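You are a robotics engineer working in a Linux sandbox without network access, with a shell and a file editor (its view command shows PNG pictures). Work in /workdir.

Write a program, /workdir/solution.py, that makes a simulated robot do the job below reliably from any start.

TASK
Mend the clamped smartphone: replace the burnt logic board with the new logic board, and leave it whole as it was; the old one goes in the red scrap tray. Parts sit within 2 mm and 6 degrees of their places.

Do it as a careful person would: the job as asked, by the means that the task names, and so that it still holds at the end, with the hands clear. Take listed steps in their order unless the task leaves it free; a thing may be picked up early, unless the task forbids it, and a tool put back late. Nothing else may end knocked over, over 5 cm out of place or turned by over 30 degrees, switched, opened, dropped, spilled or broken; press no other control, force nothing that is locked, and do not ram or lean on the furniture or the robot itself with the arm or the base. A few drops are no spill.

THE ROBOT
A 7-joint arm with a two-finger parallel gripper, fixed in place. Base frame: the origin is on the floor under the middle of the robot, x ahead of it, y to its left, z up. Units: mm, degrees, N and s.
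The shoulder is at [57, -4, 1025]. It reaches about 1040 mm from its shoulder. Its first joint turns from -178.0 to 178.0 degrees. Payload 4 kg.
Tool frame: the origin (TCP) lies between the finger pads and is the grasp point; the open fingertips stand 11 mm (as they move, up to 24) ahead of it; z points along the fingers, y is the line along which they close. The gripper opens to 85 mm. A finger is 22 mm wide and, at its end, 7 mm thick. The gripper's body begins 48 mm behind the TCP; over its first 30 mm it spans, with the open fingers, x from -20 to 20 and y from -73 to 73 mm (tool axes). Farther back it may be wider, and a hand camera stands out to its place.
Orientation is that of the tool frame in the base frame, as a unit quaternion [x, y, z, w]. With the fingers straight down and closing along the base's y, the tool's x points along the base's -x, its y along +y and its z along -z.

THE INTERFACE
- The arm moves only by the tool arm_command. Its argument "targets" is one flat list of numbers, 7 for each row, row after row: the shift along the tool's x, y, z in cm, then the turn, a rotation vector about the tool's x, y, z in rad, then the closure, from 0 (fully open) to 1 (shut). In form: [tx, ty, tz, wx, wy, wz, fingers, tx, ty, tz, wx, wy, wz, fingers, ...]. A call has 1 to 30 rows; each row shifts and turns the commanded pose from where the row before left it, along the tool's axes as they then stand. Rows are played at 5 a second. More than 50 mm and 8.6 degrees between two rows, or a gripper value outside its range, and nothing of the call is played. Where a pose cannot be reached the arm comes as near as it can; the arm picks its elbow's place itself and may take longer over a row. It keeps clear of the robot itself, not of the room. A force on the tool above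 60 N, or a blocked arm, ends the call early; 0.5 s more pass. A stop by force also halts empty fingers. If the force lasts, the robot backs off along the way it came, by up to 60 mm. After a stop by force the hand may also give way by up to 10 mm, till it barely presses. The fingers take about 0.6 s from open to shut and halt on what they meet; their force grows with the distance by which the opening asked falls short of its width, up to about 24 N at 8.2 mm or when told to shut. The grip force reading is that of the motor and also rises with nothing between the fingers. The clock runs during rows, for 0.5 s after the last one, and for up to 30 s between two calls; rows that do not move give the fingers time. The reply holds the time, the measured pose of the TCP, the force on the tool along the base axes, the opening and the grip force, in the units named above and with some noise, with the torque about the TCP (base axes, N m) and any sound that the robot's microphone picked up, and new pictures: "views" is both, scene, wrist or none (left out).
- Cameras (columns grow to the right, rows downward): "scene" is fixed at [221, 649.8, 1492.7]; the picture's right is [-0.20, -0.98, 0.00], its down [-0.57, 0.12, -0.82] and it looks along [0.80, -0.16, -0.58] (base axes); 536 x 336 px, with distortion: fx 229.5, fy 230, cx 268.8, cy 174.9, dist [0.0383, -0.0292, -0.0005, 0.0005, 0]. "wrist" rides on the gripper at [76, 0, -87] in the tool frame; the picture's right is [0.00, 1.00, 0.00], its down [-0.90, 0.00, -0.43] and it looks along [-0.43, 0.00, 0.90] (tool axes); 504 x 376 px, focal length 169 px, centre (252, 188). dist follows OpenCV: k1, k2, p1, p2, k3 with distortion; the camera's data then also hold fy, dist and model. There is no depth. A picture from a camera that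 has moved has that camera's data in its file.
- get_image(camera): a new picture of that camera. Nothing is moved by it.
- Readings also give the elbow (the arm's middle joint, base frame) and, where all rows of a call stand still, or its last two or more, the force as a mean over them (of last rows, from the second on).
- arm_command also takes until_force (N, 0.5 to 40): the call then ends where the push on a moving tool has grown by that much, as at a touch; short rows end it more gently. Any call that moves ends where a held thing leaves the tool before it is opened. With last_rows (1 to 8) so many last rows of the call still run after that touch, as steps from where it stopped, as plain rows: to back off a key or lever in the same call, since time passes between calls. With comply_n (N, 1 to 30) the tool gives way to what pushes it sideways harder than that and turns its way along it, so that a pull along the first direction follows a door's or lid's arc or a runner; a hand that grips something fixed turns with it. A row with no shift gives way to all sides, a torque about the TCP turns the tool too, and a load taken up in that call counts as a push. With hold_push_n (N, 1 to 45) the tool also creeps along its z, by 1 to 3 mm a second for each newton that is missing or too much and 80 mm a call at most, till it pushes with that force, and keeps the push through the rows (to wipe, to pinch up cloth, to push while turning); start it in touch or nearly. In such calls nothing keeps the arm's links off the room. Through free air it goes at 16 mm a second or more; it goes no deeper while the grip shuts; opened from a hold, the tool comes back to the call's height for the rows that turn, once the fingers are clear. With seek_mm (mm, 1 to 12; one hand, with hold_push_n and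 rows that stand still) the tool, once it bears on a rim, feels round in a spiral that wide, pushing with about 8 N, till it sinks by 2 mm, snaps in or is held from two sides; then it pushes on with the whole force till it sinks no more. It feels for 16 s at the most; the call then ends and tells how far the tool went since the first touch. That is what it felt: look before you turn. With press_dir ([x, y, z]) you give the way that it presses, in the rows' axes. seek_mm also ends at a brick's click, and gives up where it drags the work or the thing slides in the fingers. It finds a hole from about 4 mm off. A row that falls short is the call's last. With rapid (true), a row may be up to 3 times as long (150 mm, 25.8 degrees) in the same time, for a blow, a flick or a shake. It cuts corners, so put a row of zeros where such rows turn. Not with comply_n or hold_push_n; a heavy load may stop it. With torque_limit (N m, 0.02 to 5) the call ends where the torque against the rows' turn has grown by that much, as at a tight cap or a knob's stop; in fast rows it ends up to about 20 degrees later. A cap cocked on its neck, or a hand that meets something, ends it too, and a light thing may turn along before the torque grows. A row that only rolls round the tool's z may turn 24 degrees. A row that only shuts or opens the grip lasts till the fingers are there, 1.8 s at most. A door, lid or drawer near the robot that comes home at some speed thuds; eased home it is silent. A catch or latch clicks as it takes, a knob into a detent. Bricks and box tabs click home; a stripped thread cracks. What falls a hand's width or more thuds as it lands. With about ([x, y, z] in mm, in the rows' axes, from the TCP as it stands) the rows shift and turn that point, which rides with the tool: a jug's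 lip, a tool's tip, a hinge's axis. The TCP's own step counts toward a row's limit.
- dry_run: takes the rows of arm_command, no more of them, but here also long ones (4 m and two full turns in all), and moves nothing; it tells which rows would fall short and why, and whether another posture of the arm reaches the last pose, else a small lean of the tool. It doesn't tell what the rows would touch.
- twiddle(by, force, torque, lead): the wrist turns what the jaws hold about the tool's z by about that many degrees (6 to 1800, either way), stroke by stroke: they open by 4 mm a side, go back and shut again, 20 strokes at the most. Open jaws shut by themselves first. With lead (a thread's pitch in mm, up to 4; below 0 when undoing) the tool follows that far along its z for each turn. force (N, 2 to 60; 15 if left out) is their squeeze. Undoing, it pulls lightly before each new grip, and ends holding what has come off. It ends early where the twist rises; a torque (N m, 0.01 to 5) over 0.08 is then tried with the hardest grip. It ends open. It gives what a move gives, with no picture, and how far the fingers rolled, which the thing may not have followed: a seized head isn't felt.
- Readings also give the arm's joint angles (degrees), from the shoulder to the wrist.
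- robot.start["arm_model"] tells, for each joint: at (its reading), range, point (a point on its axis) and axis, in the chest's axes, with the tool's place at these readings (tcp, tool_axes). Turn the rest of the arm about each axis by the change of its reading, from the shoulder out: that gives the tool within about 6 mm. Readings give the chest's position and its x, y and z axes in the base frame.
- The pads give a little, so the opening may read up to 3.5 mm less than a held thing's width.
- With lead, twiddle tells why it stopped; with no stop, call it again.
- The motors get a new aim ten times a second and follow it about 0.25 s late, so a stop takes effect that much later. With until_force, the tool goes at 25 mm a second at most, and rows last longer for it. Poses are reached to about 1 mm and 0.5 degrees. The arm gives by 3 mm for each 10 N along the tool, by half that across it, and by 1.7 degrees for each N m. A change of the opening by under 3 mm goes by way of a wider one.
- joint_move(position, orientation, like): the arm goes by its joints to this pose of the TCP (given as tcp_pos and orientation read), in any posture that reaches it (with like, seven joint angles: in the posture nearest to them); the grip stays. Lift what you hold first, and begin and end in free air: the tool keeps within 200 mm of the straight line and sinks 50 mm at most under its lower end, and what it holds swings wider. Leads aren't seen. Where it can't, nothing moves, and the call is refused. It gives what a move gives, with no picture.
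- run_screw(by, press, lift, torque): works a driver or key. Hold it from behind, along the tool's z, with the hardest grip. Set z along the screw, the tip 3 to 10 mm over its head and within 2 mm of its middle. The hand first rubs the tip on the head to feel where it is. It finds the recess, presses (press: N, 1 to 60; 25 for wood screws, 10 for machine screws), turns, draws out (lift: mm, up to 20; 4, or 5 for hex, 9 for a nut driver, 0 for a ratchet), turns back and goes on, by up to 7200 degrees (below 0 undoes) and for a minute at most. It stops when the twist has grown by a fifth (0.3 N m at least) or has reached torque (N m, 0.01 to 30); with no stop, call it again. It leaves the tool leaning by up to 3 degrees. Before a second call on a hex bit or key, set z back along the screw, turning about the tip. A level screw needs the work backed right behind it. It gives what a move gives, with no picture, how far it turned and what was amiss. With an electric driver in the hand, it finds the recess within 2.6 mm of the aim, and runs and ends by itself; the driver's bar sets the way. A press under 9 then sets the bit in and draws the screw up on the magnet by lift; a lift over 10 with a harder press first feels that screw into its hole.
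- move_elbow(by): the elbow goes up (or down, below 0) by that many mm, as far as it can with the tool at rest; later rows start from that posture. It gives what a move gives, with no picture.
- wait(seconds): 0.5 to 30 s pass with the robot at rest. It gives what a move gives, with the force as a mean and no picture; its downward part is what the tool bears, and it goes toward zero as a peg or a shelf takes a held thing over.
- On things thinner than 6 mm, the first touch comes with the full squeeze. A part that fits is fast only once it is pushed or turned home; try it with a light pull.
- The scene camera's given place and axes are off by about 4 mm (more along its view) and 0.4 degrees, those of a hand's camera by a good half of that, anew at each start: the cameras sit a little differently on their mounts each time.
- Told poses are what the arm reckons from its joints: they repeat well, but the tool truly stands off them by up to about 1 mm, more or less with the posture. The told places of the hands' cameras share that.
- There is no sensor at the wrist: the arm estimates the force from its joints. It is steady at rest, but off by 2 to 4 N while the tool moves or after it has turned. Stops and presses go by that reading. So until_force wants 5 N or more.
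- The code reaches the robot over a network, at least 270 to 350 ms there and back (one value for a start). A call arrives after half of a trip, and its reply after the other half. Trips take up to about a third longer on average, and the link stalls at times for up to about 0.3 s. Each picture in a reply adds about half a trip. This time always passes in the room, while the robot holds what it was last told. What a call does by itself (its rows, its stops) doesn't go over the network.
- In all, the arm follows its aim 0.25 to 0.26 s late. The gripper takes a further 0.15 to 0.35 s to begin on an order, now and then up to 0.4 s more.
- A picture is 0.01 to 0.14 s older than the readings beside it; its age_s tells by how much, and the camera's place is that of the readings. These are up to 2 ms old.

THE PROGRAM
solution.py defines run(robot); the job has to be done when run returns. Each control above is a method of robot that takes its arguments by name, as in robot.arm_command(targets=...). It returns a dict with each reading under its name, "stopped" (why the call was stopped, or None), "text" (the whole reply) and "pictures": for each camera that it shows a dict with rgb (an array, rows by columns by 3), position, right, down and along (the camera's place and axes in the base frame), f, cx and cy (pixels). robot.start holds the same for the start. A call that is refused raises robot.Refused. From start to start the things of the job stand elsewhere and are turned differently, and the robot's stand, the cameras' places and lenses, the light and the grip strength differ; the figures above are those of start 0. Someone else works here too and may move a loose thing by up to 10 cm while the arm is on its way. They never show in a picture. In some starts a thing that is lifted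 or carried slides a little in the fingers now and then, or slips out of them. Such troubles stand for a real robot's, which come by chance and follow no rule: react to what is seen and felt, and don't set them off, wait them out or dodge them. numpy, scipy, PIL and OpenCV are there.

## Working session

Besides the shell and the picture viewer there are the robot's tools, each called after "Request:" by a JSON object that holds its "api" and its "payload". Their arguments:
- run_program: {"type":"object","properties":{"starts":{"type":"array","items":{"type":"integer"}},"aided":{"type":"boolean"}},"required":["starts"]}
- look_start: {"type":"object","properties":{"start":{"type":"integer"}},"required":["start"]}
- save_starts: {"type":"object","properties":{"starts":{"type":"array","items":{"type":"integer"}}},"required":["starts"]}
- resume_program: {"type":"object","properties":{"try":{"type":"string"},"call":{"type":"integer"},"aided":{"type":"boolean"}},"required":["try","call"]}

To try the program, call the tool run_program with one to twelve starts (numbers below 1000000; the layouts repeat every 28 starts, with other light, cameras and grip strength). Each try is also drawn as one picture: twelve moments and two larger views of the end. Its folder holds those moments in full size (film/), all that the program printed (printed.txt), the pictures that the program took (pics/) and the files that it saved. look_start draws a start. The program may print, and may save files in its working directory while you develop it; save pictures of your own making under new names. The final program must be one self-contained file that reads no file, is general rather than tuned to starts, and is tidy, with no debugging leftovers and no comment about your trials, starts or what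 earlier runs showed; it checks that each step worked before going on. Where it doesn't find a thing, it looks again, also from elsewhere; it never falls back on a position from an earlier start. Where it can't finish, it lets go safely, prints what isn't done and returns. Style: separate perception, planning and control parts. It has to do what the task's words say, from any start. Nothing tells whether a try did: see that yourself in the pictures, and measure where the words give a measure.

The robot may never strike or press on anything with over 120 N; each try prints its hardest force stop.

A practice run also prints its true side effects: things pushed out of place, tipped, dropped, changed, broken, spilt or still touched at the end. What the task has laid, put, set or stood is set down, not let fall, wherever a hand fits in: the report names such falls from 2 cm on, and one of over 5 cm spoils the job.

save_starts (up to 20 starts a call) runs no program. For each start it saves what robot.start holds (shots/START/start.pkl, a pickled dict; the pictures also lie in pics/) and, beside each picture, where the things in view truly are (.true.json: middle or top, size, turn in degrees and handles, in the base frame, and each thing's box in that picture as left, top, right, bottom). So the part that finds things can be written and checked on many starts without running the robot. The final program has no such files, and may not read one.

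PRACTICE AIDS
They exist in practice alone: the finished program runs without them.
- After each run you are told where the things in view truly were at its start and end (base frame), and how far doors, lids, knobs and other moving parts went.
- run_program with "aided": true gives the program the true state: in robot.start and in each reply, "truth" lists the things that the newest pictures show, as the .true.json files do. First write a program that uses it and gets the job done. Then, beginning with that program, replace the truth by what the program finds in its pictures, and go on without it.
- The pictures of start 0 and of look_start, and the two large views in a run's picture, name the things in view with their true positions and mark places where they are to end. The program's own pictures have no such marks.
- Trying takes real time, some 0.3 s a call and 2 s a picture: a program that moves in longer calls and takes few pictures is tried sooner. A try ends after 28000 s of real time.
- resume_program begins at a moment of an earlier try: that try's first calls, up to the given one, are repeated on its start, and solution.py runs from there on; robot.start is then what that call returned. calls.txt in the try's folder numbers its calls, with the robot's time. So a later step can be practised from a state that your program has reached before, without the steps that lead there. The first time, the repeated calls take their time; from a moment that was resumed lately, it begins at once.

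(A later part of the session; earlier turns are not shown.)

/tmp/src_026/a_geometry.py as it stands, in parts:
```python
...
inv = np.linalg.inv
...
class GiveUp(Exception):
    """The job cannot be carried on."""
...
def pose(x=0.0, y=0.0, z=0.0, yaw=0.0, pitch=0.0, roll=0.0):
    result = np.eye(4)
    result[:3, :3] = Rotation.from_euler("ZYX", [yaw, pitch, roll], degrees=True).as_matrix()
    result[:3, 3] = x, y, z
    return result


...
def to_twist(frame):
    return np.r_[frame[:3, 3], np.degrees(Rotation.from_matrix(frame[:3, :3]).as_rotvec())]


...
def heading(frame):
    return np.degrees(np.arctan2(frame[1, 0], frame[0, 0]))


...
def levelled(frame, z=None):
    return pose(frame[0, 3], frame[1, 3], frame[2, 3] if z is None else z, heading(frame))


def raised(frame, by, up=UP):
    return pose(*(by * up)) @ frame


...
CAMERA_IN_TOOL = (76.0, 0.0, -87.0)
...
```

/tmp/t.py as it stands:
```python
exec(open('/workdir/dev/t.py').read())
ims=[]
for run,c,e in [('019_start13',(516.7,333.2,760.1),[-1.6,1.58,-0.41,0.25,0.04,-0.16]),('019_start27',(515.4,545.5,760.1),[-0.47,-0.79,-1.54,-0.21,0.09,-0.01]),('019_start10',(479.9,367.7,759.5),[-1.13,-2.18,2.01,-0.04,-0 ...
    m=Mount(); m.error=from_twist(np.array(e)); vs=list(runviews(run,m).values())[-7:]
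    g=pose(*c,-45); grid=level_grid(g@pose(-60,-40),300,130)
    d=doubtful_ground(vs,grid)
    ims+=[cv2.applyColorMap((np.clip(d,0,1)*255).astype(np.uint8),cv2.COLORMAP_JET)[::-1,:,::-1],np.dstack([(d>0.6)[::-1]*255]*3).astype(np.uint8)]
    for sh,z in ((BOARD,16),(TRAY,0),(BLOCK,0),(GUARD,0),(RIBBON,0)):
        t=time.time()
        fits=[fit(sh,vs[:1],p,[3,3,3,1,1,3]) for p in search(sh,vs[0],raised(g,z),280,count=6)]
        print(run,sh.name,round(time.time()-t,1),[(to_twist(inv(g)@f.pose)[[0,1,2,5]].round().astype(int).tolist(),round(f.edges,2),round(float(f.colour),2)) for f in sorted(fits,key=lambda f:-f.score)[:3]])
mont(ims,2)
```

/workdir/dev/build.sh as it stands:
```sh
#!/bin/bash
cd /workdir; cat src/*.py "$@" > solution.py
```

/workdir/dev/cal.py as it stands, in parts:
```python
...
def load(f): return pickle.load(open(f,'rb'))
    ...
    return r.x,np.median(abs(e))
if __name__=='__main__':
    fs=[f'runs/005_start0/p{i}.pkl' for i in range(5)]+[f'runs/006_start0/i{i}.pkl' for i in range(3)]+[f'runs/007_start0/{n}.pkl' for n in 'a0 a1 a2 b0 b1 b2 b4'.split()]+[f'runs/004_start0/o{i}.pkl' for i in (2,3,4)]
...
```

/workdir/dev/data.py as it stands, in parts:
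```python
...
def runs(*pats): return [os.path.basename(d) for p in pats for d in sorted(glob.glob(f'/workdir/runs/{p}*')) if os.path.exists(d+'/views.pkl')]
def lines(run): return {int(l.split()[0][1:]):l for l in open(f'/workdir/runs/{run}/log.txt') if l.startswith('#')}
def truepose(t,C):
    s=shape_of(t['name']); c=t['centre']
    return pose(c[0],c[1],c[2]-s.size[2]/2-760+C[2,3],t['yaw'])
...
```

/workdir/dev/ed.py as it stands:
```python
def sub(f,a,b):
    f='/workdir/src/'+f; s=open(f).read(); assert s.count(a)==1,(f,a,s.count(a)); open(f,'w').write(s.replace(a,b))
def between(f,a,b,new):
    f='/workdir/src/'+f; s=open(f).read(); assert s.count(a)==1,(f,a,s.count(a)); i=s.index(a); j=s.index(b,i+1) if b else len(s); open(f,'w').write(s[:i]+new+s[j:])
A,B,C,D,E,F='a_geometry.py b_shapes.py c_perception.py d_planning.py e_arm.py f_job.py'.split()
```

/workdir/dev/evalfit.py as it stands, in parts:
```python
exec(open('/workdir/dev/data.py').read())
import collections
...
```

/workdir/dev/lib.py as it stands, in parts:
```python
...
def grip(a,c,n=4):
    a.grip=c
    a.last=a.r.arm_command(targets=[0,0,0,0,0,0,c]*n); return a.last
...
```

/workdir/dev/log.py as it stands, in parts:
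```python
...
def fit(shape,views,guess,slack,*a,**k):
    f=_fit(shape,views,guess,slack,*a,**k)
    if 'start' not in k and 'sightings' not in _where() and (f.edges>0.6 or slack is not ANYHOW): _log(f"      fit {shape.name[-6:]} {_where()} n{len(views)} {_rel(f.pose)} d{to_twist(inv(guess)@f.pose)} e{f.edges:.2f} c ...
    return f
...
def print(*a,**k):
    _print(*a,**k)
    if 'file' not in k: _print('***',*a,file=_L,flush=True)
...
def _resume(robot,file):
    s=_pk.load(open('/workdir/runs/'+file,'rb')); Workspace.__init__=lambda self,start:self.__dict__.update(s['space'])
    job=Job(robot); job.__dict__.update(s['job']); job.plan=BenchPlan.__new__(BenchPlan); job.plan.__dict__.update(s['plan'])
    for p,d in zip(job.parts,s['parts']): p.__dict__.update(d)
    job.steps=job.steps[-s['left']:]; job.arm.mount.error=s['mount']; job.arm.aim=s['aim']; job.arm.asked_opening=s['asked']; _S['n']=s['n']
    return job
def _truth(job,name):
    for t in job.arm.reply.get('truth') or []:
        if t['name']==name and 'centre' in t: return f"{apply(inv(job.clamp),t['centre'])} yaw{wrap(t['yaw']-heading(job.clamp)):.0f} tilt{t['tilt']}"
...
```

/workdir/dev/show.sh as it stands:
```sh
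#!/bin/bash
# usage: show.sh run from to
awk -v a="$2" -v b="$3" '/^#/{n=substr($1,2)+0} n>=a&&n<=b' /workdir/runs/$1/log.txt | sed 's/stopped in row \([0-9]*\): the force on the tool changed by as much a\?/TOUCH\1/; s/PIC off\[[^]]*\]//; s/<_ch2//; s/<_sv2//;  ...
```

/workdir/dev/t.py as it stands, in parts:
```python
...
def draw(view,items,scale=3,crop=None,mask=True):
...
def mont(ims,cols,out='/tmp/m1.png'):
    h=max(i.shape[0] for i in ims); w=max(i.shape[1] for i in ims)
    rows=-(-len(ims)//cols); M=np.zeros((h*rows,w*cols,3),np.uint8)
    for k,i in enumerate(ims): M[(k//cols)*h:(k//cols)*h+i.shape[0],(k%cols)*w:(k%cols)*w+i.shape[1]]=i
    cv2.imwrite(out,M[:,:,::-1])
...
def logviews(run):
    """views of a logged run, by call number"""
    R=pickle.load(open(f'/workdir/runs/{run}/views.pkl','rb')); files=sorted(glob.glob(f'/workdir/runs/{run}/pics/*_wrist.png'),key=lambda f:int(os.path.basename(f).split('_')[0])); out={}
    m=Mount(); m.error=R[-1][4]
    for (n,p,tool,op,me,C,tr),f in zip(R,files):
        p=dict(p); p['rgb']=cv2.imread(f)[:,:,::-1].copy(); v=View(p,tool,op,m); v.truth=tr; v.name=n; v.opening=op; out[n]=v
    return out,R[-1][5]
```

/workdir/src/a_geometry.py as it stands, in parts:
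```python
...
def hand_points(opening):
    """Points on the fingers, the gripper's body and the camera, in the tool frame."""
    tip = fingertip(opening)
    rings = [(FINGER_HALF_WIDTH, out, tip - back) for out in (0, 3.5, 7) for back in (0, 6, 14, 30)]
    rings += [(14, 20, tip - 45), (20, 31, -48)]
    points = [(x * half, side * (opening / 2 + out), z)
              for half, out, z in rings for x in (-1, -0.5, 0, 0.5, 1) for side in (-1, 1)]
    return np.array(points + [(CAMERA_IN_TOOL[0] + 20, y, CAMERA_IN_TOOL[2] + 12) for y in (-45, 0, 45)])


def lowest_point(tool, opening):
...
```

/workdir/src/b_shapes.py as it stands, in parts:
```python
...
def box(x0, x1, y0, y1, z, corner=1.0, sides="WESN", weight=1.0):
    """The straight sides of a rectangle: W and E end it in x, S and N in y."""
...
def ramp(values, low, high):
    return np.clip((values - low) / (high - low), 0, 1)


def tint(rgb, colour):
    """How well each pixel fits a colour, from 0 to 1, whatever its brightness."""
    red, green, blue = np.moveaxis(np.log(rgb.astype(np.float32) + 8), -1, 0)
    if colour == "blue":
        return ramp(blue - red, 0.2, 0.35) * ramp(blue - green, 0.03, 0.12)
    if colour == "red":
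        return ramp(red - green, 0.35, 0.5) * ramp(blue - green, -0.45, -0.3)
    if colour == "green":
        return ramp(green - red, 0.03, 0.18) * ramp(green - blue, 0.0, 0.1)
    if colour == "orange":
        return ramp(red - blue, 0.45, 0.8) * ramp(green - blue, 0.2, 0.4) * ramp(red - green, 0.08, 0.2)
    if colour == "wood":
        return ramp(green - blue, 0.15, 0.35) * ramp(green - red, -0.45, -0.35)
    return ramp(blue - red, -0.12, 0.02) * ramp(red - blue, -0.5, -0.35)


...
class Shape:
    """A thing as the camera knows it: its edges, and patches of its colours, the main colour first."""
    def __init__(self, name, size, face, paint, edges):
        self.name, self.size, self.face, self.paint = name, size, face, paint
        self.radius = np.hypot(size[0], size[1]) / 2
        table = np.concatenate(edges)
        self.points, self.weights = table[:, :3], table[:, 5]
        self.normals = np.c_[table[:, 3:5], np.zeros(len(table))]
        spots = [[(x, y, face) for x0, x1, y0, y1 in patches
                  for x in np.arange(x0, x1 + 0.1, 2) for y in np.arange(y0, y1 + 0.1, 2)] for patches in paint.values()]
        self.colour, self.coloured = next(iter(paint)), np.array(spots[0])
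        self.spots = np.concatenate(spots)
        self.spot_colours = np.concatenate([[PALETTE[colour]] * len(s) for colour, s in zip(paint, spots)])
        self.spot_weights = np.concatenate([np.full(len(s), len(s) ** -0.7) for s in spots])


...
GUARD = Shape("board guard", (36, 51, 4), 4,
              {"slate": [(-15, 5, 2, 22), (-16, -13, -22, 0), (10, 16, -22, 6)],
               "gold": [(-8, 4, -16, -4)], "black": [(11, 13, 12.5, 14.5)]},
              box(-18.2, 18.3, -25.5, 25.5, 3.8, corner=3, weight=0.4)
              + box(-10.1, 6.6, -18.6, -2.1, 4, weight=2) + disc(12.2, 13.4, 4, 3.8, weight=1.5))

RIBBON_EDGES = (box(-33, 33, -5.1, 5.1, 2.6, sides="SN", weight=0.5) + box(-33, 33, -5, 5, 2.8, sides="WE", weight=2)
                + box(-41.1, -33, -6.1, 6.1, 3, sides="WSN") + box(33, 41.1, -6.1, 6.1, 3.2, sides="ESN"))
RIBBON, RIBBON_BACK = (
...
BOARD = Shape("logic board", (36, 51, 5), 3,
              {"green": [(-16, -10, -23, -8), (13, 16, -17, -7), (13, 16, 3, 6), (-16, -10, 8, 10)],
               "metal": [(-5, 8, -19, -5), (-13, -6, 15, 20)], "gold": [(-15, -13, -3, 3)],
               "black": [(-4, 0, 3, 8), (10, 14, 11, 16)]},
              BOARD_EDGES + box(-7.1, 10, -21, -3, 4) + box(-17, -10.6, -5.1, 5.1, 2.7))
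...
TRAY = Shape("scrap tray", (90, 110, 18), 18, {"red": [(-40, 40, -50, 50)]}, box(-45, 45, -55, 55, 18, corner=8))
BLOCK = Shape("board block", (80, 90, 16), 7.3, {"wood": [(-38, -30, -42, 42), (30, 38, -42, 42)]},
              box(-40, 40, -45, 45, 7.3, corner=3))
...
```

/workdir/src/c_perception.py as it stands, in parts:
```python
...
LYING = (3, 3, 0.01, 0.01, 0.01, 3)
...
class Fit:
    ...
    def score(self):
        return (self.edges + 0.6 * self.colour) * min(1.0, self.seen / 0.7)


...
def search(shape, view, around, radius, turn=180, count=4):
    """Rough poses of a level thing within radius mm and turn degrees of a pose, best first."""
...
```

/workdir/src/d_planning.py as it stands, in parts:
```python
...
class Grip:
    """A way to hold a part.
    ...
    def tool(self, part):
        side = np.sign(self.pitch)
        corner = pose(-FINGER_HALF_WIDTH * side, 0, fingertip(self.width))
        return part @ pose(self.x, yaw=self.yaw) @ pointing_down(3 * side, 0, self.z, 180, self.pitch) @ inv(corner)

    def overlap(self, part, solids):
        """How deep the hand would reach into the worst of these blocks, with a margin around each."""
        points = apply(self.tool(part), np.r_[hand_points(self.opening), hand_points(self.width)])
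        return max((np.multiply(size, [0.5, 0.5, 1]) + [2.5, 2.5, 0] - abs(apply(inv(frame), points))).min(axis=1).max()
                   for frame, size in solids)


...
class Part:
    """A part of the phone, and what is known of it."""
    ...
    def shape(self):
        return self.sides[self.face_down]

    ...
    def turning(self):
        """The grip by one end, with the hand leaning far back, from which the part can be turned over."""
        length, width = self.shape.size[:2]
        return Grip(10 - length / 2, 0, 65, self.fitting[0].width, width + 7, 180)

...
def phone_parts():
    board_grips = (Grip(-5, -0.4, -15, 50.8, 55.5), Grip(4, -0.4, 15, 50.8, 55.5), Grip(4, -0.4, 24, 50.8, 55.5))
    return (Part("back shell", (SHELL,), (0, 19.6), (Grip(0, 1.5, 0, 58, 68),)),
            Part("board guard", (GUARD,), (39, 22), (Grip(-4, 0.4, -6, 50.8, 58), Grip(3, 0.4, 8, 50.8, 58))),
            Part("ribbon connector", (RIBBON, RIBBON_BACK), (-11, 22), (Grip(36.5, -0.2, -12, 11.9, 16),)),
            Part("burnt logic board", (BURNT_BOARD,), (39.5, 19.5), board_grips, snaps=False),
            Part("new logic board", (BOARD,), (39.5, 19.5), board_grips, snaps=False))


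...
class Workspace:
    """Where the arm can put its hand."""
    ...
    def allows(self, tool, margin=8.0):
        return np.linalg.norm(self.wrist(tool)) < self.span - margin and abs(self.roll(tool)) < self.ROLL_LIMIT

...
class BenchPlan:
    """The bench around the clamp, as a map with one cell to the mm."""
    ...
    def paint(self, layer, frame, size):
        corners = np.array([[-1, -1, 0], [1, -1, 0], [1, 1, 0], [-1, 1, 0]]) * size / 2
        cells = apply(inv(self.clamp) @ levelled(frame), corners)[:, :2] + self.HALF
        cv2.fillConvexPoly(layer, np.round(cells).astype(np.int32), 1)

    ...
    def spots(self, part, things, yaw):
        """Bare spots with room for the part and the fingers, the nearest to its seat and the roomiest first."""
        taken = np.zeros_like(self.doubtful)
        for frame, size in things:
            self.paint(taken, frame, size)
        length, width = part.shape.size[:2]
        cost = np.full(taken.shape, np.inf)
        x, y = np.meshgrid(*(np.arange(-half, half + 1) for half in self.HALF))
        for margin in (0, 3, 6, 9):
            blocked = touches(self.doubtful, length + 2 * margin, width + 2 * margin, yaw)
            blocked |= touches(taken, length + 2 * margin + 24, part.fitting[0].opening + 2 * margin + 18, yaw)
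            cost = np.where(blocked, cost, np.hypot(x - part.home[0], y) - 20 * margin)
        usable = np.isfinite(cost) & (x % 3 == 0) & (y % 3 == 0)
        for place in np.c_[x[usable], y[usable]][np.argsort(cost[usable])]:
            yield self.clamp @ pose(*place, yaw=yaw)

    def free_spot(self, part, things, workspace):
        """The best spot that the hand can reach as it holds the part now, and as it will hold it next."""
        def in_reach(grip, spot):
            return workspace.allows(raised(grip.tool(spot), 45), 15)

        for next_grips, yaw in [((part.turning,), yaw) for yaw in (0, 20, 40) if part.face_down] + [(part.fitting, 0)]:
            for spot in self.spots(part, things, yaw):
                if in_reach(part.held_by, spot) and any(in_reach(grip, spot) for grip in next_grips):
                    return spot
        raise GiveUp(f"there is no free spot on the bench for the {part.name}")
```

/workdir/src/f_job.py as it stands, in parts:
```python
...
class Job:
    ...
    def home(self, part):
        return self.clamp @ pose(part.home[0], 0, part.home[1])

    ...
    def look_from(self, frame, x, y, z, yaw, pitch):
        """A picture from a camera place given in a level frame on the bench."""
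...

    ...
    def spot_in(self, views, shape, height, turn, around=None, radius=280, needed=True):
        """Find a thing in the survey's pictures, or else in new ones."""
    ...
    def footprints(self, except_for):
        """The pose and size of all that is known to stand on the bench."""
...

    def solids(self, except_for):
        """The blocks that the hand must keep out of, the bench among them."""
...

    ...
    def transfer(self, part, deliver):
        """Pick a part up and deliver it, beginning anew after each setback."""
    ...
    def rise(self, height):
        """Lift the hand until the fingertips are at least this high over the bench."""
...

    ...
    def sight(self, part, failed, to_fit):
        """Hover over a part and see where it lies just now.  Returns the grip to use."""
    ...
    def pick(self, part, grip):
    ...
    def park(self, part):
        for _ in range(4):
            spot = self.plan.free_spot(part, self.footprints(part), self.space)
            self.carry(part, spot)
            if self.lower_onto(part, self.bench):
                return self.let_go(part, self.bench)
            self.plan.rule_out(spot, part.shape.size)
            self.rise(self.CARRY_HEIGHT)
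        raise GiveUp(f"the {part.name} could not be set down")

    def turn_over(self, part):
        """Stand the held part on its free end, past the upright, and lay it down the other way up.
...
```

View /tmp/m1.png

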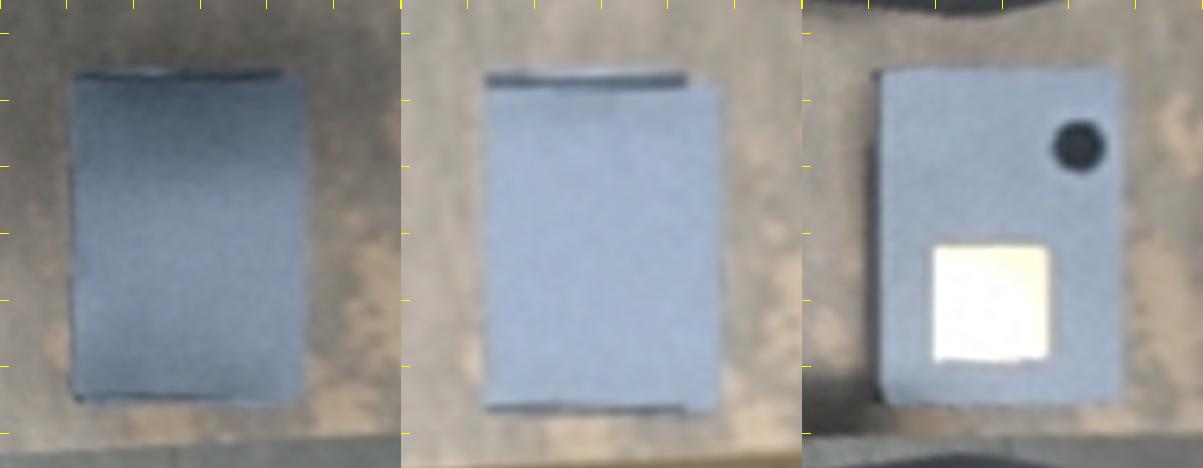

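```bash
cd /workdir && cat > /tmp/e.py <<'E'
exec(open('dev/ed.py').read())
sub(A,'''    rings += [(14, 20, tip - 45), (20, 31, -48)]
    points = [(x * half, side * (opening / 2 + out), z)
              for half, out, z in rings for x in (-1, -0.5, 0, 0.5, 1) for side in (-1, 1)]
    return np.array(points + [(CAMERA_IN_TOOL[0] + 20, y, CAMERA_IN_TOOL[2] + 12) for y in (-45, 0, 45)])
''','''    rings += [(14, 20, tip - 45), (20, 31, -48)]
    fingers = [(x * half, side * (opening / 2 + out), z)
               for half, out, z in rings for x in (-1, -0.5, 0, 0.5, 1) for side in (-1, 1)]
    rear = [(x, y, z) for x, z in ((-58, -88), (-67, -108), (96, -75)) for y in range(-45, 46, 15)]
    return np.array(fingers + rear)
''')
sub(B,'''        self.spots = np.concatenate(spots)
''','''        self.spots, self.plain = np.concatenate(spots), len(paint) == 1
''')
sub(B,'''
RIBBON_EDGES =''','''GUARD_BACK = Shape("board guard", (36, 51, 4), 3, {"slate": [(-15, 15, -20, 20)]},
                   box(-18, 18, -25.5, 25.5, 2.5, corner=2, sides="WE") + box(-13, 13, -25.3, 25.3, 4, sides="SN"))

RIBBON_EDGES =''')
sub(C,'''        return (self.edges + 0.6 * self.colour) * min(1.0, self.seen / 0.7)''','''        """A rank among rival fits; a pattern of colours counts for more than a plain colour."""
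        return (self.edges + (0.25 if self.shape.plain else 0.6) * self.colour) * min(1.0, self.seen / 0.7)''')
sub(D,'''Grip(10 - length / 2, 0, 65,''','''Grip(10 - length / 2, 0, 58,''')
sub(D,'''Part("board guard", (GUARD,),''','''Part("board guard", (GUARD, GUARD_BACK),''')
between(D,'''    def free_spot(''',None,'''    def free_spot(self, part, things, solids, workspace):
        """The best spot at which the hand fits as it holds the part now, and as it will hold it next."""
        def suits(grip, spot):
            return workspace.allows(raised(grip.tool(spot), 45), 15) and grip.overlap(spot, solids) < 1

        for next_grips, yaw in [((part.turning,), yaw) for yaw in (0, 20, 40) if part.face_down] + [(part.fitting, 0)]:
            for spot in self.spots(part, things, yaw):
                if any(suits(grip, spot) for grip in next_grips) and suits(part.held_by, spot):
                    return spot
        raise GiveUp(f"there is no free spot on the bench for the {part.name}")


''')
sub(F,'self.plan.free_spot(part, self.footprints(part), self.space)','self.plan.free_spot(part, self.footprints(part), self.solids(part), self.space)')
E
python3 /tmp/e.py
cat > /tmp/a.py <<'E'
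exec(open('dev/t.py').read())
s=pickle.load(open('runs/027_start7/state_95.pkl','rb'))
class J(Job):
    def __init__(self): pass
job=J(); job.__dict__.update(s['job']); job.space=Workspace.__new__(Workspace); job.space.__dict__.update(s['space'])
job.plan=BenchPlan.__new__(BenchPlan); job.plan.__dict__.update(s['plan']); job.parts=phone_parts()
for p,d in zip(job.parts,s['parts']): p.__dict__.update(d)
for p in job.parts:
    print(p.name,to_twist(inv(job.clamp)@p.place))
    for down in (False,True):
        if down and p.name[1:4]=='ack': continue
        p.sides=(p.sides[0],)*2; p.face_down=down; p.held_by=p.fitting[0]; t=time.time()
        sp=job.plan.free_spot(p,job.footprints(p),job.solids(p),job.space); print('   ',down,to_twist(inv(job.clamp)@sp),'%.1fs'%(time.time()-t), p.held_by.overlap(sp,job.solids(p)))
        p.face_down=False
im=np.dstack([job.plan.doubtful*120]*3).astype(np.uint8); L=np.zeros_like(job.plan.doubtful)
for f,sz in job.footprints(None): job.plan.paint(L,f,sz)
im[...,0]+=L*120
mont([im[::-1]],1)
E
python3 /tmp/a.py
```

```text
back shell [  0.04 -87.07   0.    -0.     0.     0.02]
    False [ -0. -87.   0.  -0.   0.   0.] 0.3s -1.4999999188478341
board guard [-100.27  -84.72    0.01   -0.      0.     -0.36]
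    False [-99. -84.   0.  -0.   0.   0.] 0.5s -0.3999999188479251
    True [-99. -84.   0.  -0.   0.   0.] 0.4s -0.3999999188479251
ribbon connector [-182.98  -93.37    0.01   -0.      0.     -0.11]
    False [-183.  -93.    0.   -0.    0.    0.] 0.4s 0.20000008115221135
    True [123. -99.   0.  -0.   0.   0.] 0.5s 0.20000008115209766
burnt logic board [160.93 -21.34   4.    -0.     0.    -1.13]
    False [ 93. -78.   0.  -0.   0.   0.] 0.6s 0.4000000811522568
    True [ 93. -78.   0.  -0.   0.   0.] 0.3s 0.4000000811522568
new logic board [-201.64  -22.74   16.12   -0.      0.     -6.31]
    False [ 93. -78.   0.  -0.   0.   0.] 0.7s 0.4000000811522568
    True [ 93. -78.   0.  -0.   0.   0.] 0.3s 0.4000000811522568
```

View /tmp/m1.png

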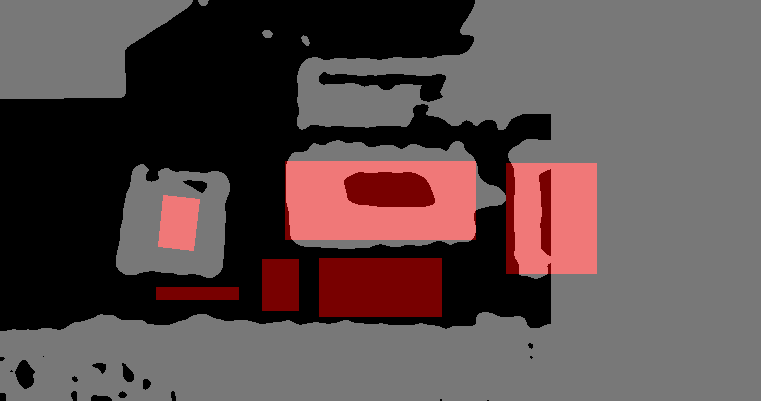

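```bash
cd /workdir && cat > /tmp/a.py <<'E'
exec(open('dev/data.py').read())
ims=[]
for run in runs('022','024','025','026','027'):
    V,C=logviews(run); L=lines(run)
    views=[v for n,v in V.items() if 'look_from<survey' in L[n]]
    if len(views)<8: continue
    T={t['name']:t for v in views for t in v.truth or []}
    nb=truepose(T['new logic board'],C); bl=T.get('small block rest')
    tp=pose(*bl['centre'][:2],C[2,3],bl['yaw']) if bl else None
    around=levelled(nb,C[2,3]); best=None
    for view in views[:4]:
        fits=[fit(BLOCK,[view],g,LYING) for g in search(BLOCK,view,around,60,90)]
        fits=[fit(BLOCK,views,f.pose,LYING) for f in fits if f.edges>0.4]
        for f in fits:
            if best is None or f.score>best.score: best=f
    f0=fit(BLOCK,views,tp,LYING)
    print(run,'true-board',to_twist(inv(nb)@tp)[[0,1,5]],bl['size'],'| at truth e%.2f c%.2f'%(f0.edges,f0.colour),'| best',None if best is None else (to_twist(inv(tp)@best.pose)[[0,1,5]],round(best.edges,2),round(float(best.colour),2)))
    ims.append(draw(views[5],[(BLOCK,f0.pose)],scale=1.5,crop=220,mask=False))
mont(ims[:24],6)
E
python3 /tmp/a.py
```

```text
022_start1 true-board [-0.  0.  0.] [80.0, 90.0, 16.0] | at truth e0.93 c1.00 | best (array([ 0.53, -0.  , -0.64]), np.float64(0.93), 1.0)
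022_start2 true-board [ 0. -0. -0.] [80.0, 90.0, 16.0] | at truth e0.99 c1.00 | best (array([ 0.26, -0.91,  0.04]), np.float64(0.99), 1.0)
022_start22 true-board [-0.  0. -0.] [80.0, 90.0, 16.0] | at truth e0.99 c1.00 | best (array([ 0.2 , -0.02,  0.14]), np.float64(0.99), 1.0)
022_start27 true-board [-0.  0. -0.] [80.0, 90.0, 16.0] | at truth e0.96 c1.00 | best (array([-0.86,  0.59, -0.31]), np.float64(0.96), 1.0)
022_start3 true-board [ 0.  0. -0.] [80.0, 90.0, 16.0] | at truth e0.96 c1.00 | best (array([-1.03, -0.08, -0.05]), np.float64(0.96), 1.0)
022_start4 true-board [0. 0. 0.] [80.0, 90.0, 16.0] | at truth e0.99 c0.88 | best (array([0.07, 0.27, 0.29]), np.float64(0.99), 0.88)
024_start27 true-board [-0.  0. -0.] [80.0, 90.0, 16.0] | at truth e0.97 c1.00 | best (array([-1.04,  0.61, -0.31]), np.float64(0.97), 1.0)
024_start3 true-board [ 0.  0. -0.] [80.0, 90.0, 16.0] | at truth e0.96 c1.00 | best (array([-0.89, -0.18, -0.02]), np.float64(0.96), 1.0)
024_start5 true-board [0. 0. 0.] [80.0, 90.0, 16.0] | at truth e1.00 c1.00 | best (array([-0.79,  0.1 ,  0.5 ]), np.float64(1.0), 1.0)
024_start6 true-board [ 0.  0. -0.] [80.0, 90.0, 16.0] | at truth e0.96 c1.00 | best (array([-0.06,  0.07, -0.15]), np.float64(0.96), 1.0)
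025_start27 true-board [-0.  0. -0.] [80.0, 90.0, 16.0] | at truth e0.94 c1.00 | best (array([-0.83,  0.7 , -0.33]), np.float64(0.94), 1.0)
025_start3 true-board [ 0.  0. -0.] [80.0, 90.0, 16.0] | at truth e0.99 c1.00 | best (array([-0.75, -0.12, -0.06]), np.float64(0.99), 1.0)
025_start6 true-board [ 0.  0. -0.] [80.0, 90.0, 16.0] | at truth e1.00 c1.00 | best (array([ 0.06,  0.03, -0.1 ]), np.float64(1.0), 1.0)
025_start7 true-board [0. 0. 0.] [80.0, 90.0, 16.0] | at truth e1.00 c0.61 | best (array([-0.15, -0.2 , -0.32]), np.float64(1.0), 0.61)
026_start10 true-board [-0.  0. -0.] [80.0, 90.0, 16.0] | at truth e0.97 c1.00 | best (array([-0.06,  1.19, -0.32]), np.float64(0.97), 1.0)
026_start11 true-board [ 0.  0. -0.] [80.0, 90.0, 16.0] | at truth e0.95 c0.89 | best (array([0.2 , 1.14, 0.4 ]), np.float64(0.95), 0.89)
026_start12 true-board [ 0.  0. -0.] [80.0, 90.0, 16.0] | at truth e0.99 c1.00 | best (array([-0.36,  0.23, -0.18]), np.float64(0.99), 1.0)
026_start13 true-board [-0.  0.  0.] [80.0, 90.0, 16.0] | at truth e1.00 c1.00 | best (array([ 0.32, -0.37, -0.05]), np.float64(1.0), 1.0)
026_start14 true-board [-0.  0.  0.] [80.0, 90.0, 16.0] | at truth e0.99 c1.00 | best (array([-0.11,  1.08,  0.36]), np.float64(0.99), 1.0)
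026_start15 true-board [-0. -0. -0.] [80.0, 90.0, 16.0] | at truth e0.96 c1.00 | best (array([-0.31,  0.3 ,  0.13]), np.float64(0.96), 1.0)
026_start16 true-board [ 0. -0. -0.] [80.0, 90.0, 16.0] | at truth e0.99 c0.78 | best (array([-0.19,  1.31,  0.23]), np.float64(0.99), 0.78)
026_start17 true-board [0. 0. 0.] [80.0, 90.0, 16.0] | at truth e1.00 c0.90 | best (array([ 0.34,  0.35, -0.08]), np.float64(1.0), 0.9)
026_start8 true-board [ 0.  0. -0.] [80.0, 90.0, 16.0] | at truth e1.00 c1.00 | best (array([0.7 , 0.57, 0.33]), np.float64(1.0), 1.0)
026_start9 true-board [ 0.  0. -0.] [80.0, 90.0, 16.0] | at truth e0.93 c1.00 | best (array([ 0.51,  1.19, -0.37]), np.float64(0.93), 1.0)
027_start7 true-board [0. 0. 0.] [80.0, 90.0, 16.0] | at truth e1.00 c0.59 | best (array([-0.28, -0.28, -0.31]), np.float64(1.0), 0.59)
```

View /tmp/m1.png

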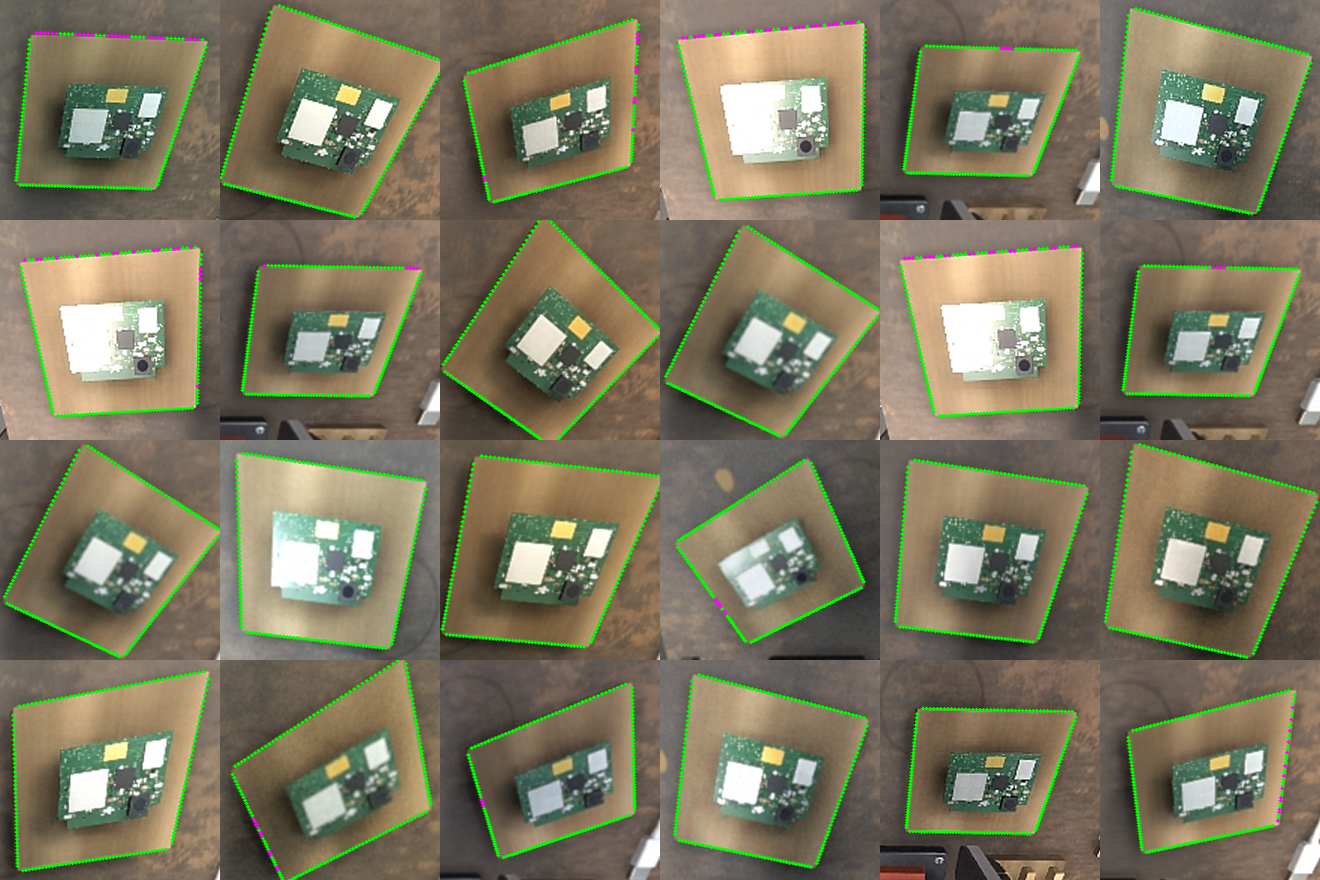

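```bash
cd /workdir && cat > /tmp/e.py <<'E'
exec(open('dev/ed.py').read())
sub(B,'ramp(green - blue, 0.15, 0.35) * ramp(green - red, -0.45, -0.35)','ramp(green - blue, 0.05, 0.2) * ramp(green - red, -0.5, -0.4)')
E
python3 /tmp/e.py; cat > dev/plans.py <<'E'
exec(open('/workdir/dev/data.py').read())
def mkjob(run):
    V,C=logviews(run); L=lines(run)
    views=[v for n,v in V.items() if 'look_from<survey' in L[n]]
    if len(views)<8: return None
    T={t['name']:t for v in views for t in v.truth or []}
    job=Job.__new__(Job); st=int(run.split('start')[1])
    job.space=Workspace(pickle.load(open(f'/workdir/shots/{st}/start.pkl','rb'))); job.parts=job.shell,job.guard,job.ribbon,job.burnt,job.new=phone_parts()
    job.clamp=C; job.views=views
    for p in job.parts[:4]: p.place=job.home(p)
    job.tray=job.spot_in(views,TRAY,0,90); job.new.place=job.spot_in(views,BOARD,16,180); job.block=job.spot_in(views,BLOCK,0,90,job.new.place,60,needed=False)
    job.plan=BenchPlan(C,job.tray,views); job.T=T
    return job
def planpic(job):
    im=np.dstack([job.plan.doubtful*120]*3).astype(np.uint8); L=np.zeros_like(job.plan.doubtful)
    for f,sz in job.footprints(None): job.plan.paint(L,f,sz)
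    im[...,0]+=L*120
    return im[::-1]
if __name__=='__main__':
    ims=[]
    for run in runs(*sys.argv[1:]):
        job=mkjob(run)
        if job is None: continue
        out=[]
        for p in job.parts[:3]:
            p.held_by=p.fitting[0]; p.place=job.plan.free_spot(p,job.footprints(p),job.solids(p),job.space); out.append((inv(job.clamp)@p.place)[:2,3].round().tolist())
        print(run,job.block is not None,out,flush=True)
        im=cv2.resize(planpic(job),None,fx=0.42,fy=0.42,interpolation=cv2.INTER_AREA); cv2.putText(im,run,(3,12),0,0.4,(255,255,0)); ims.append(np.pad(im,((0,3),(0,3),(0,0))))
    mont(ims,4)
E
ls shots | tr '\n' ' '; python3 dev/plans.py 022_start1 022_start2 022_start4 024_start5 025 026
```

```text
0 1 10 11 12 13 14 15 16 17 18 19 2 20 21 22 23 24 25 26 27 28 29 3 30 31 32 33 34 35 36 37 38 39 4 5 6 7 8 9 022_start1 True [[-180.0, -48.0], [39.0, -87.0], [-42.0, -66.0]]
022_start2 True [[-180.0, -48.0], [39.0, -84.0], [-42.0, -66.0]]
022_start22 True [[-180.0, -51.0], [87.0, -87.0], [-12.0, -66.0]]
022_start27 True [[33.0, -87.0], [-66.0, -84.0], [-138.0, -102.0]]
022_start4 True [[-0.0, -87.0], [-114.0, 87.0], [-126.0, -81.0]]
024_start5 True [[-180.0, -51.0], [69.0, -87.0], [-12.0, -66.0]]
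025_start27 True [[0.0, -87.0], [-99.0, -84.0], [123.0, -96.0]]
025_start3 True [[-180.0, -39.0], [3.0, -87.0], [-78.0, -96.0]]
025_start6 True [[-180.0, -51.0], [39.0, -84.0], [-42.0, -66.0]]
025_start7 True [[0.0, -87.0], [-99.0, -84.0], [123.0, -99.0]]
026_start10 True [[-180.0, -42.0], [39.0, -87.0], [-42.0, -66.0]]
026_start11 True [[-0.0, -87.0], [93.0, -78.0], [-240.0, -96.0]]
026_start12 True [[-0.0, -84.0], [-99.0, -84.0], [-180.0, -63.0]]
026_start13 True [[-153.0, 117.0], [87.0, -87.0], [-12.0, -66.0]]
026_start14 True [[-180.0, -42.0], [39.0, -87.0], [-42.0, -66.0]]
026_start15 True [[-180.0, -48.0], [39.0, -87.0], [-42.0, -69.0]]
026_start16 True [[-180.0, -36.0], [84.0, -87.0], [-12.0, -66.0]]
026_start17 True [[-0.0, -87.0], [-99.0, -84.0], [-180.0, -78.0]]
026_start8 True [[-180.0, -48.0], [39.0, -84.0], [-42.0, -66.0]]
026_start9 True [[-180.0, -36.0], [87.0, -87.0], [-12.0, -66.0]]
```

View /tmp/m1.png

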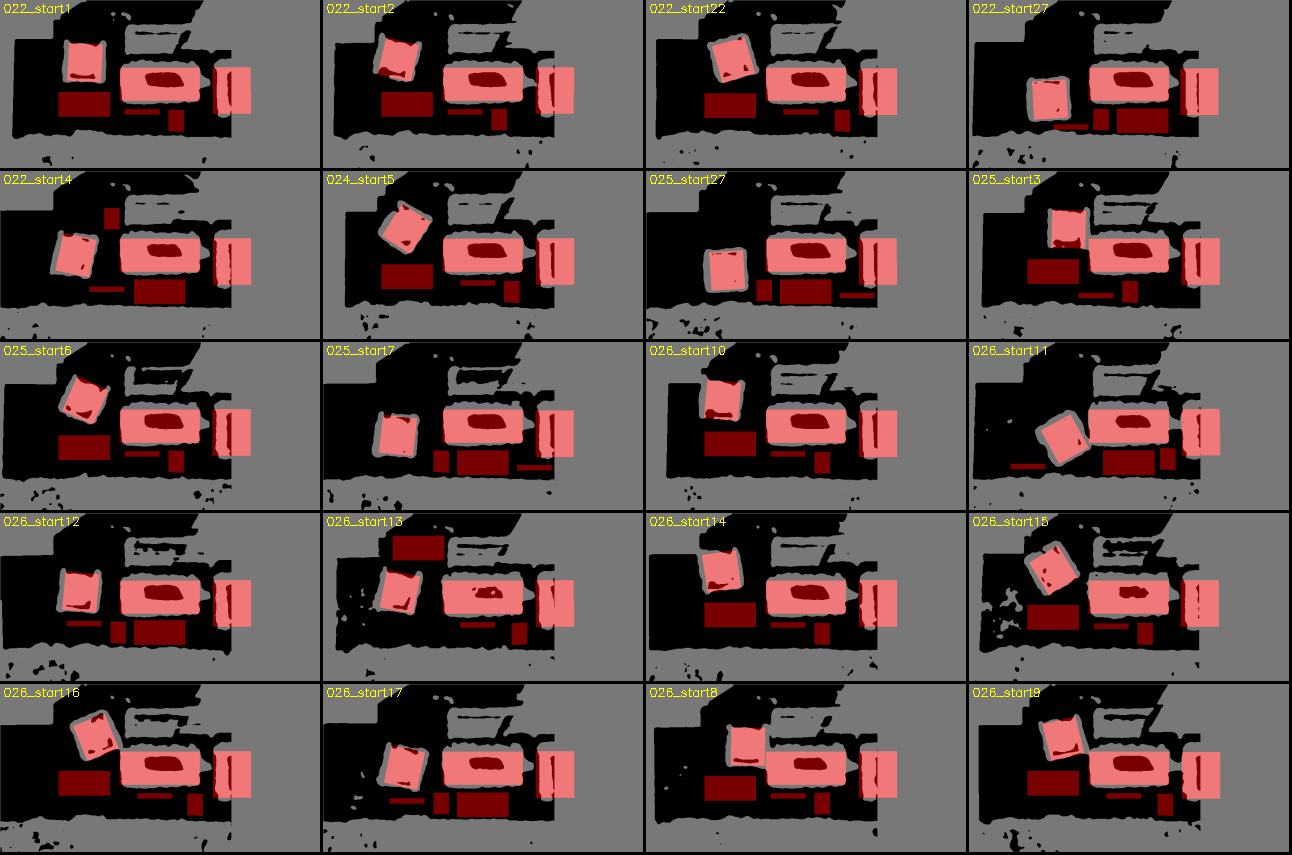

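```bash
cd /workdir && cat > /tmp/e.py <<'E'
exec(open('dev/ed.py').read())
sub(D,'''        """Bare spots with room for the part and the fingers, the nearest to its seat and the roomiest first."""''','''        """Bare spots with room for the part and the fingers: first the near, the roomy and those in front."""''')
sub(D,'np.hypot(x - part.home[0], y) - 20 * margin)','np.hypot(x - part.home[0], y) - 20 * margin + 2 * np.maximum(y, 0))')
E
python3 /tmp/e.py
cat > dev/flip.py <<'E'
def _flip(job,part):
    # re-park at a turning spot, then turn
    sides=part.sides; part.sides=(sides[0],sides[0]); part.face_down=True
    g=job.sight(part,[],True)
    if g!=part.turning:
        job.pick(part,g); job.park(part); g=job.sight(part,[],True)
    job.pick(part,g); job.turn_over(part); job.rise(60)
    part.sides=sides; part.face_down=False
    for pl in ((-60,0,140,180,0),(0,-90,200,90,25)):
        job.look_from(pose(*part.place[:2,3],job.bench,heading(job.clamp)),*pl); print(part.name,_truth(job,part.name))
def run(robot):
    self=_resume(robot,'027_start7/state_95.pkl'); self.block=levelled(self.new.place,self.bench)
    _flip(self,self.new)
    _flip(self,self.guard)
    self.transfer(self.guard,self.install)
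E
dev/build.sh dev/log.py dev/flip.py
```

```text
(no output)
```

Request:
{"api": "resume_program", "payload": {"try": "027_start7", "call": 95, "aided": true}}

```text
start 7: the program crashed; ended at 263 s after 31 calls; force stops 0; side effects: none; picture: runs/029_start7/film.png
truly, at the start (base frame, mm): new logic board middle [358.0, 601.0, 779.0], turned -51.0 degrees; back shell middle [516.0, 474.0, 784.0], turned -45.0 degrees; red scrap tray top [627.0, 342.0, 764.0], turned -45.0 degrees; small block rest middle [358.0, 601.0, 768.0], turned -51.0 degrees
truly, at the end (base frame, mm): new logic board middle [526.0, 353.0, 763.0], turned -45.0 degrees; ribbon connector middle [321.0, 538.0, 761.0], turned -45.0 degrees; board guard middle [385.0, 485.0, 762.0], turned -46.0 degrees; back shell middle [454.0, 412.0, 764.0], turned -45.0 degrees; burnt logic board middle [614.0, 345.0, 767.0], turned -46.0 degrees; red scrap tray top [627.0, 341.0, 764.0], turned -45.0 degrees; red scrap tray middle [627.0, 341.0, 769.0], turned -45.0 degrees; ribbed rest middle [599.0, 528.0, 768.0], turned -45.0 degrees; small block rest middle [358.0, 601.0, 768.0], turned -51.0 degrees; soldering iron cord middle [629.0, 631.0, 765.0]; iron rest middle [788.0, 555.0, 776.0], turned -45.0 degrees; blue repair board middle [865.0, 473.0, 765.0], turned -36.0 degrees; soldering tile middle [891.0, 453.0, 761.0], turned -45.0 degrees; board change leaflet middle [845.0, 163.0, 893.0], turned -47.0 degrees; reworked board middle [916.0, 428.0, 764.0], turned -52.0 degrees
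Traceback (most recent call last):
  File "solution.py", line 1549, in run
    _flip(self,self.new)
    ~~~~~^^^^^^^^^^^^^^^
  File "solution.py", line 1543, in _flip
    job.pick(part,g); job.turn_over(part); job.rise(60)
    ~~~~~~~~^^^^^^^^
  File "solution.py", line 1270, in pick
    self.reach_for(part, grip)
    ~~~~~~~~~~~~~~^^^^^^^^^^^^
  File "solution.py", line 1257, in reach_for
    raise Setback("the fingers did not come down on the ground beside it")
<run_path>.Setback: the fingers did not come down on the ground beside it
```

```bash
cd /workdir && W=200 dev/show.sh 029_start7 112 260
```

```text
#112 t234.8 ease<let_go tip[95.4 -77.4] low0.2 y-179 p-14.5 w50.8 F[0 -1 0] 
#113 t236.8 set_opening<let_go tip[95.2 -77.4] low1.2 y-179 p-14.5 w56.0 F[0 -1 -1] 
#114 t238.2 let_go<park tip[95.8 -77.7] low9.1 y-179 p-14.5 w56.0 F[0 0 -2] 
#115 t239.6 let_go<park tip[95.7 -78.1] low22.8 y-179 p-14.6 w56.0 F[1 -1 -2] 
 fit board let_go<park n1 [92.4 -77.6 0 0 0 0.4] d[-0.3 -0.1 0 0 0 0.4] e0.81 c0.96 s1.00
 grip new logic board DOWN [92.4 -77.6 0 0 0 0.4] (-8.0, 0, 58, 180) overlap 0.0
#116 t241.2 rise<sight tip[95.9 -78.1] low45.4 y-179 p-14.5 w56.0 F[0 0 -2] 
#117 t243.1 swing<sight tip[97 -77.8] low48.5 y-179 p0.0 w58.0 F[-1 0 -1] 
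#118 t249.1 swing<sight tip[91 -77.7] low56.5 y0 p-0.2 w58.0 F[2 0 -1] J[43 48 11 73 -9 60 -76] r-82
#119 t252.8 swing<sight tip[87.6 -77.8] low44.0 y-0 p58.0 w58.0 F[0 -2 -3] J[83 70 41 69 19 66 -116] r-85
#120 t255.1 sight<_flip tip[86.6 -77 ] low20.8 y1 p58.0 w58.0 F[-1 -2 -2] J[83 73 40 68 18 66 -116] r-84 
 fit board sight<_flip n1 [92.9 -77.9 0 0 0 1 ] d[0.5 -0.3 0 0 0 0.6] e0.66 c0.74 s1.00
#121 t256.4 home_in<reach_for tip[86.9 -77.8] low5.3 y1 p58.0 w58.0 F[0 -2 0] J[83 74 40 68 18 64 -117] r-84
#122 t257.5 home_in<reach_for tip[87.1 -77.9] low5.7 y1 p58.0 w58.0 F[0 -2 0] J[83 74 40 68 18 64 -117] r-84
#123 t258.5 home_in<reach_for tip[87.1 -77.9] low5.6 y1 p58.0 w58.0 F[0 -2 0] J[83 74 40 68 18 64 -117] r-84
#124 t259.5 home_in<reach_for tip[87 -77.8] low5.7 y1 p58.0 w58.0 F[0 -2 -1] J[83 74 40 69 18 64 -117] r-83
#125 t261.6 feel_down<reach_for tip[86.6 -77.8] low3.2 y1 p58.0 w58.0 F[0 0 1] TOUCH7 J[83 74 40 69 18 64 -118] r-84
#126 t263.3 feel_down<reach_for tip[86.7 -78 ] low2.8 y0 p58.2 w58.0 F[-1 0 5] J[83 74 41 69 18 63 -118] r-84
```

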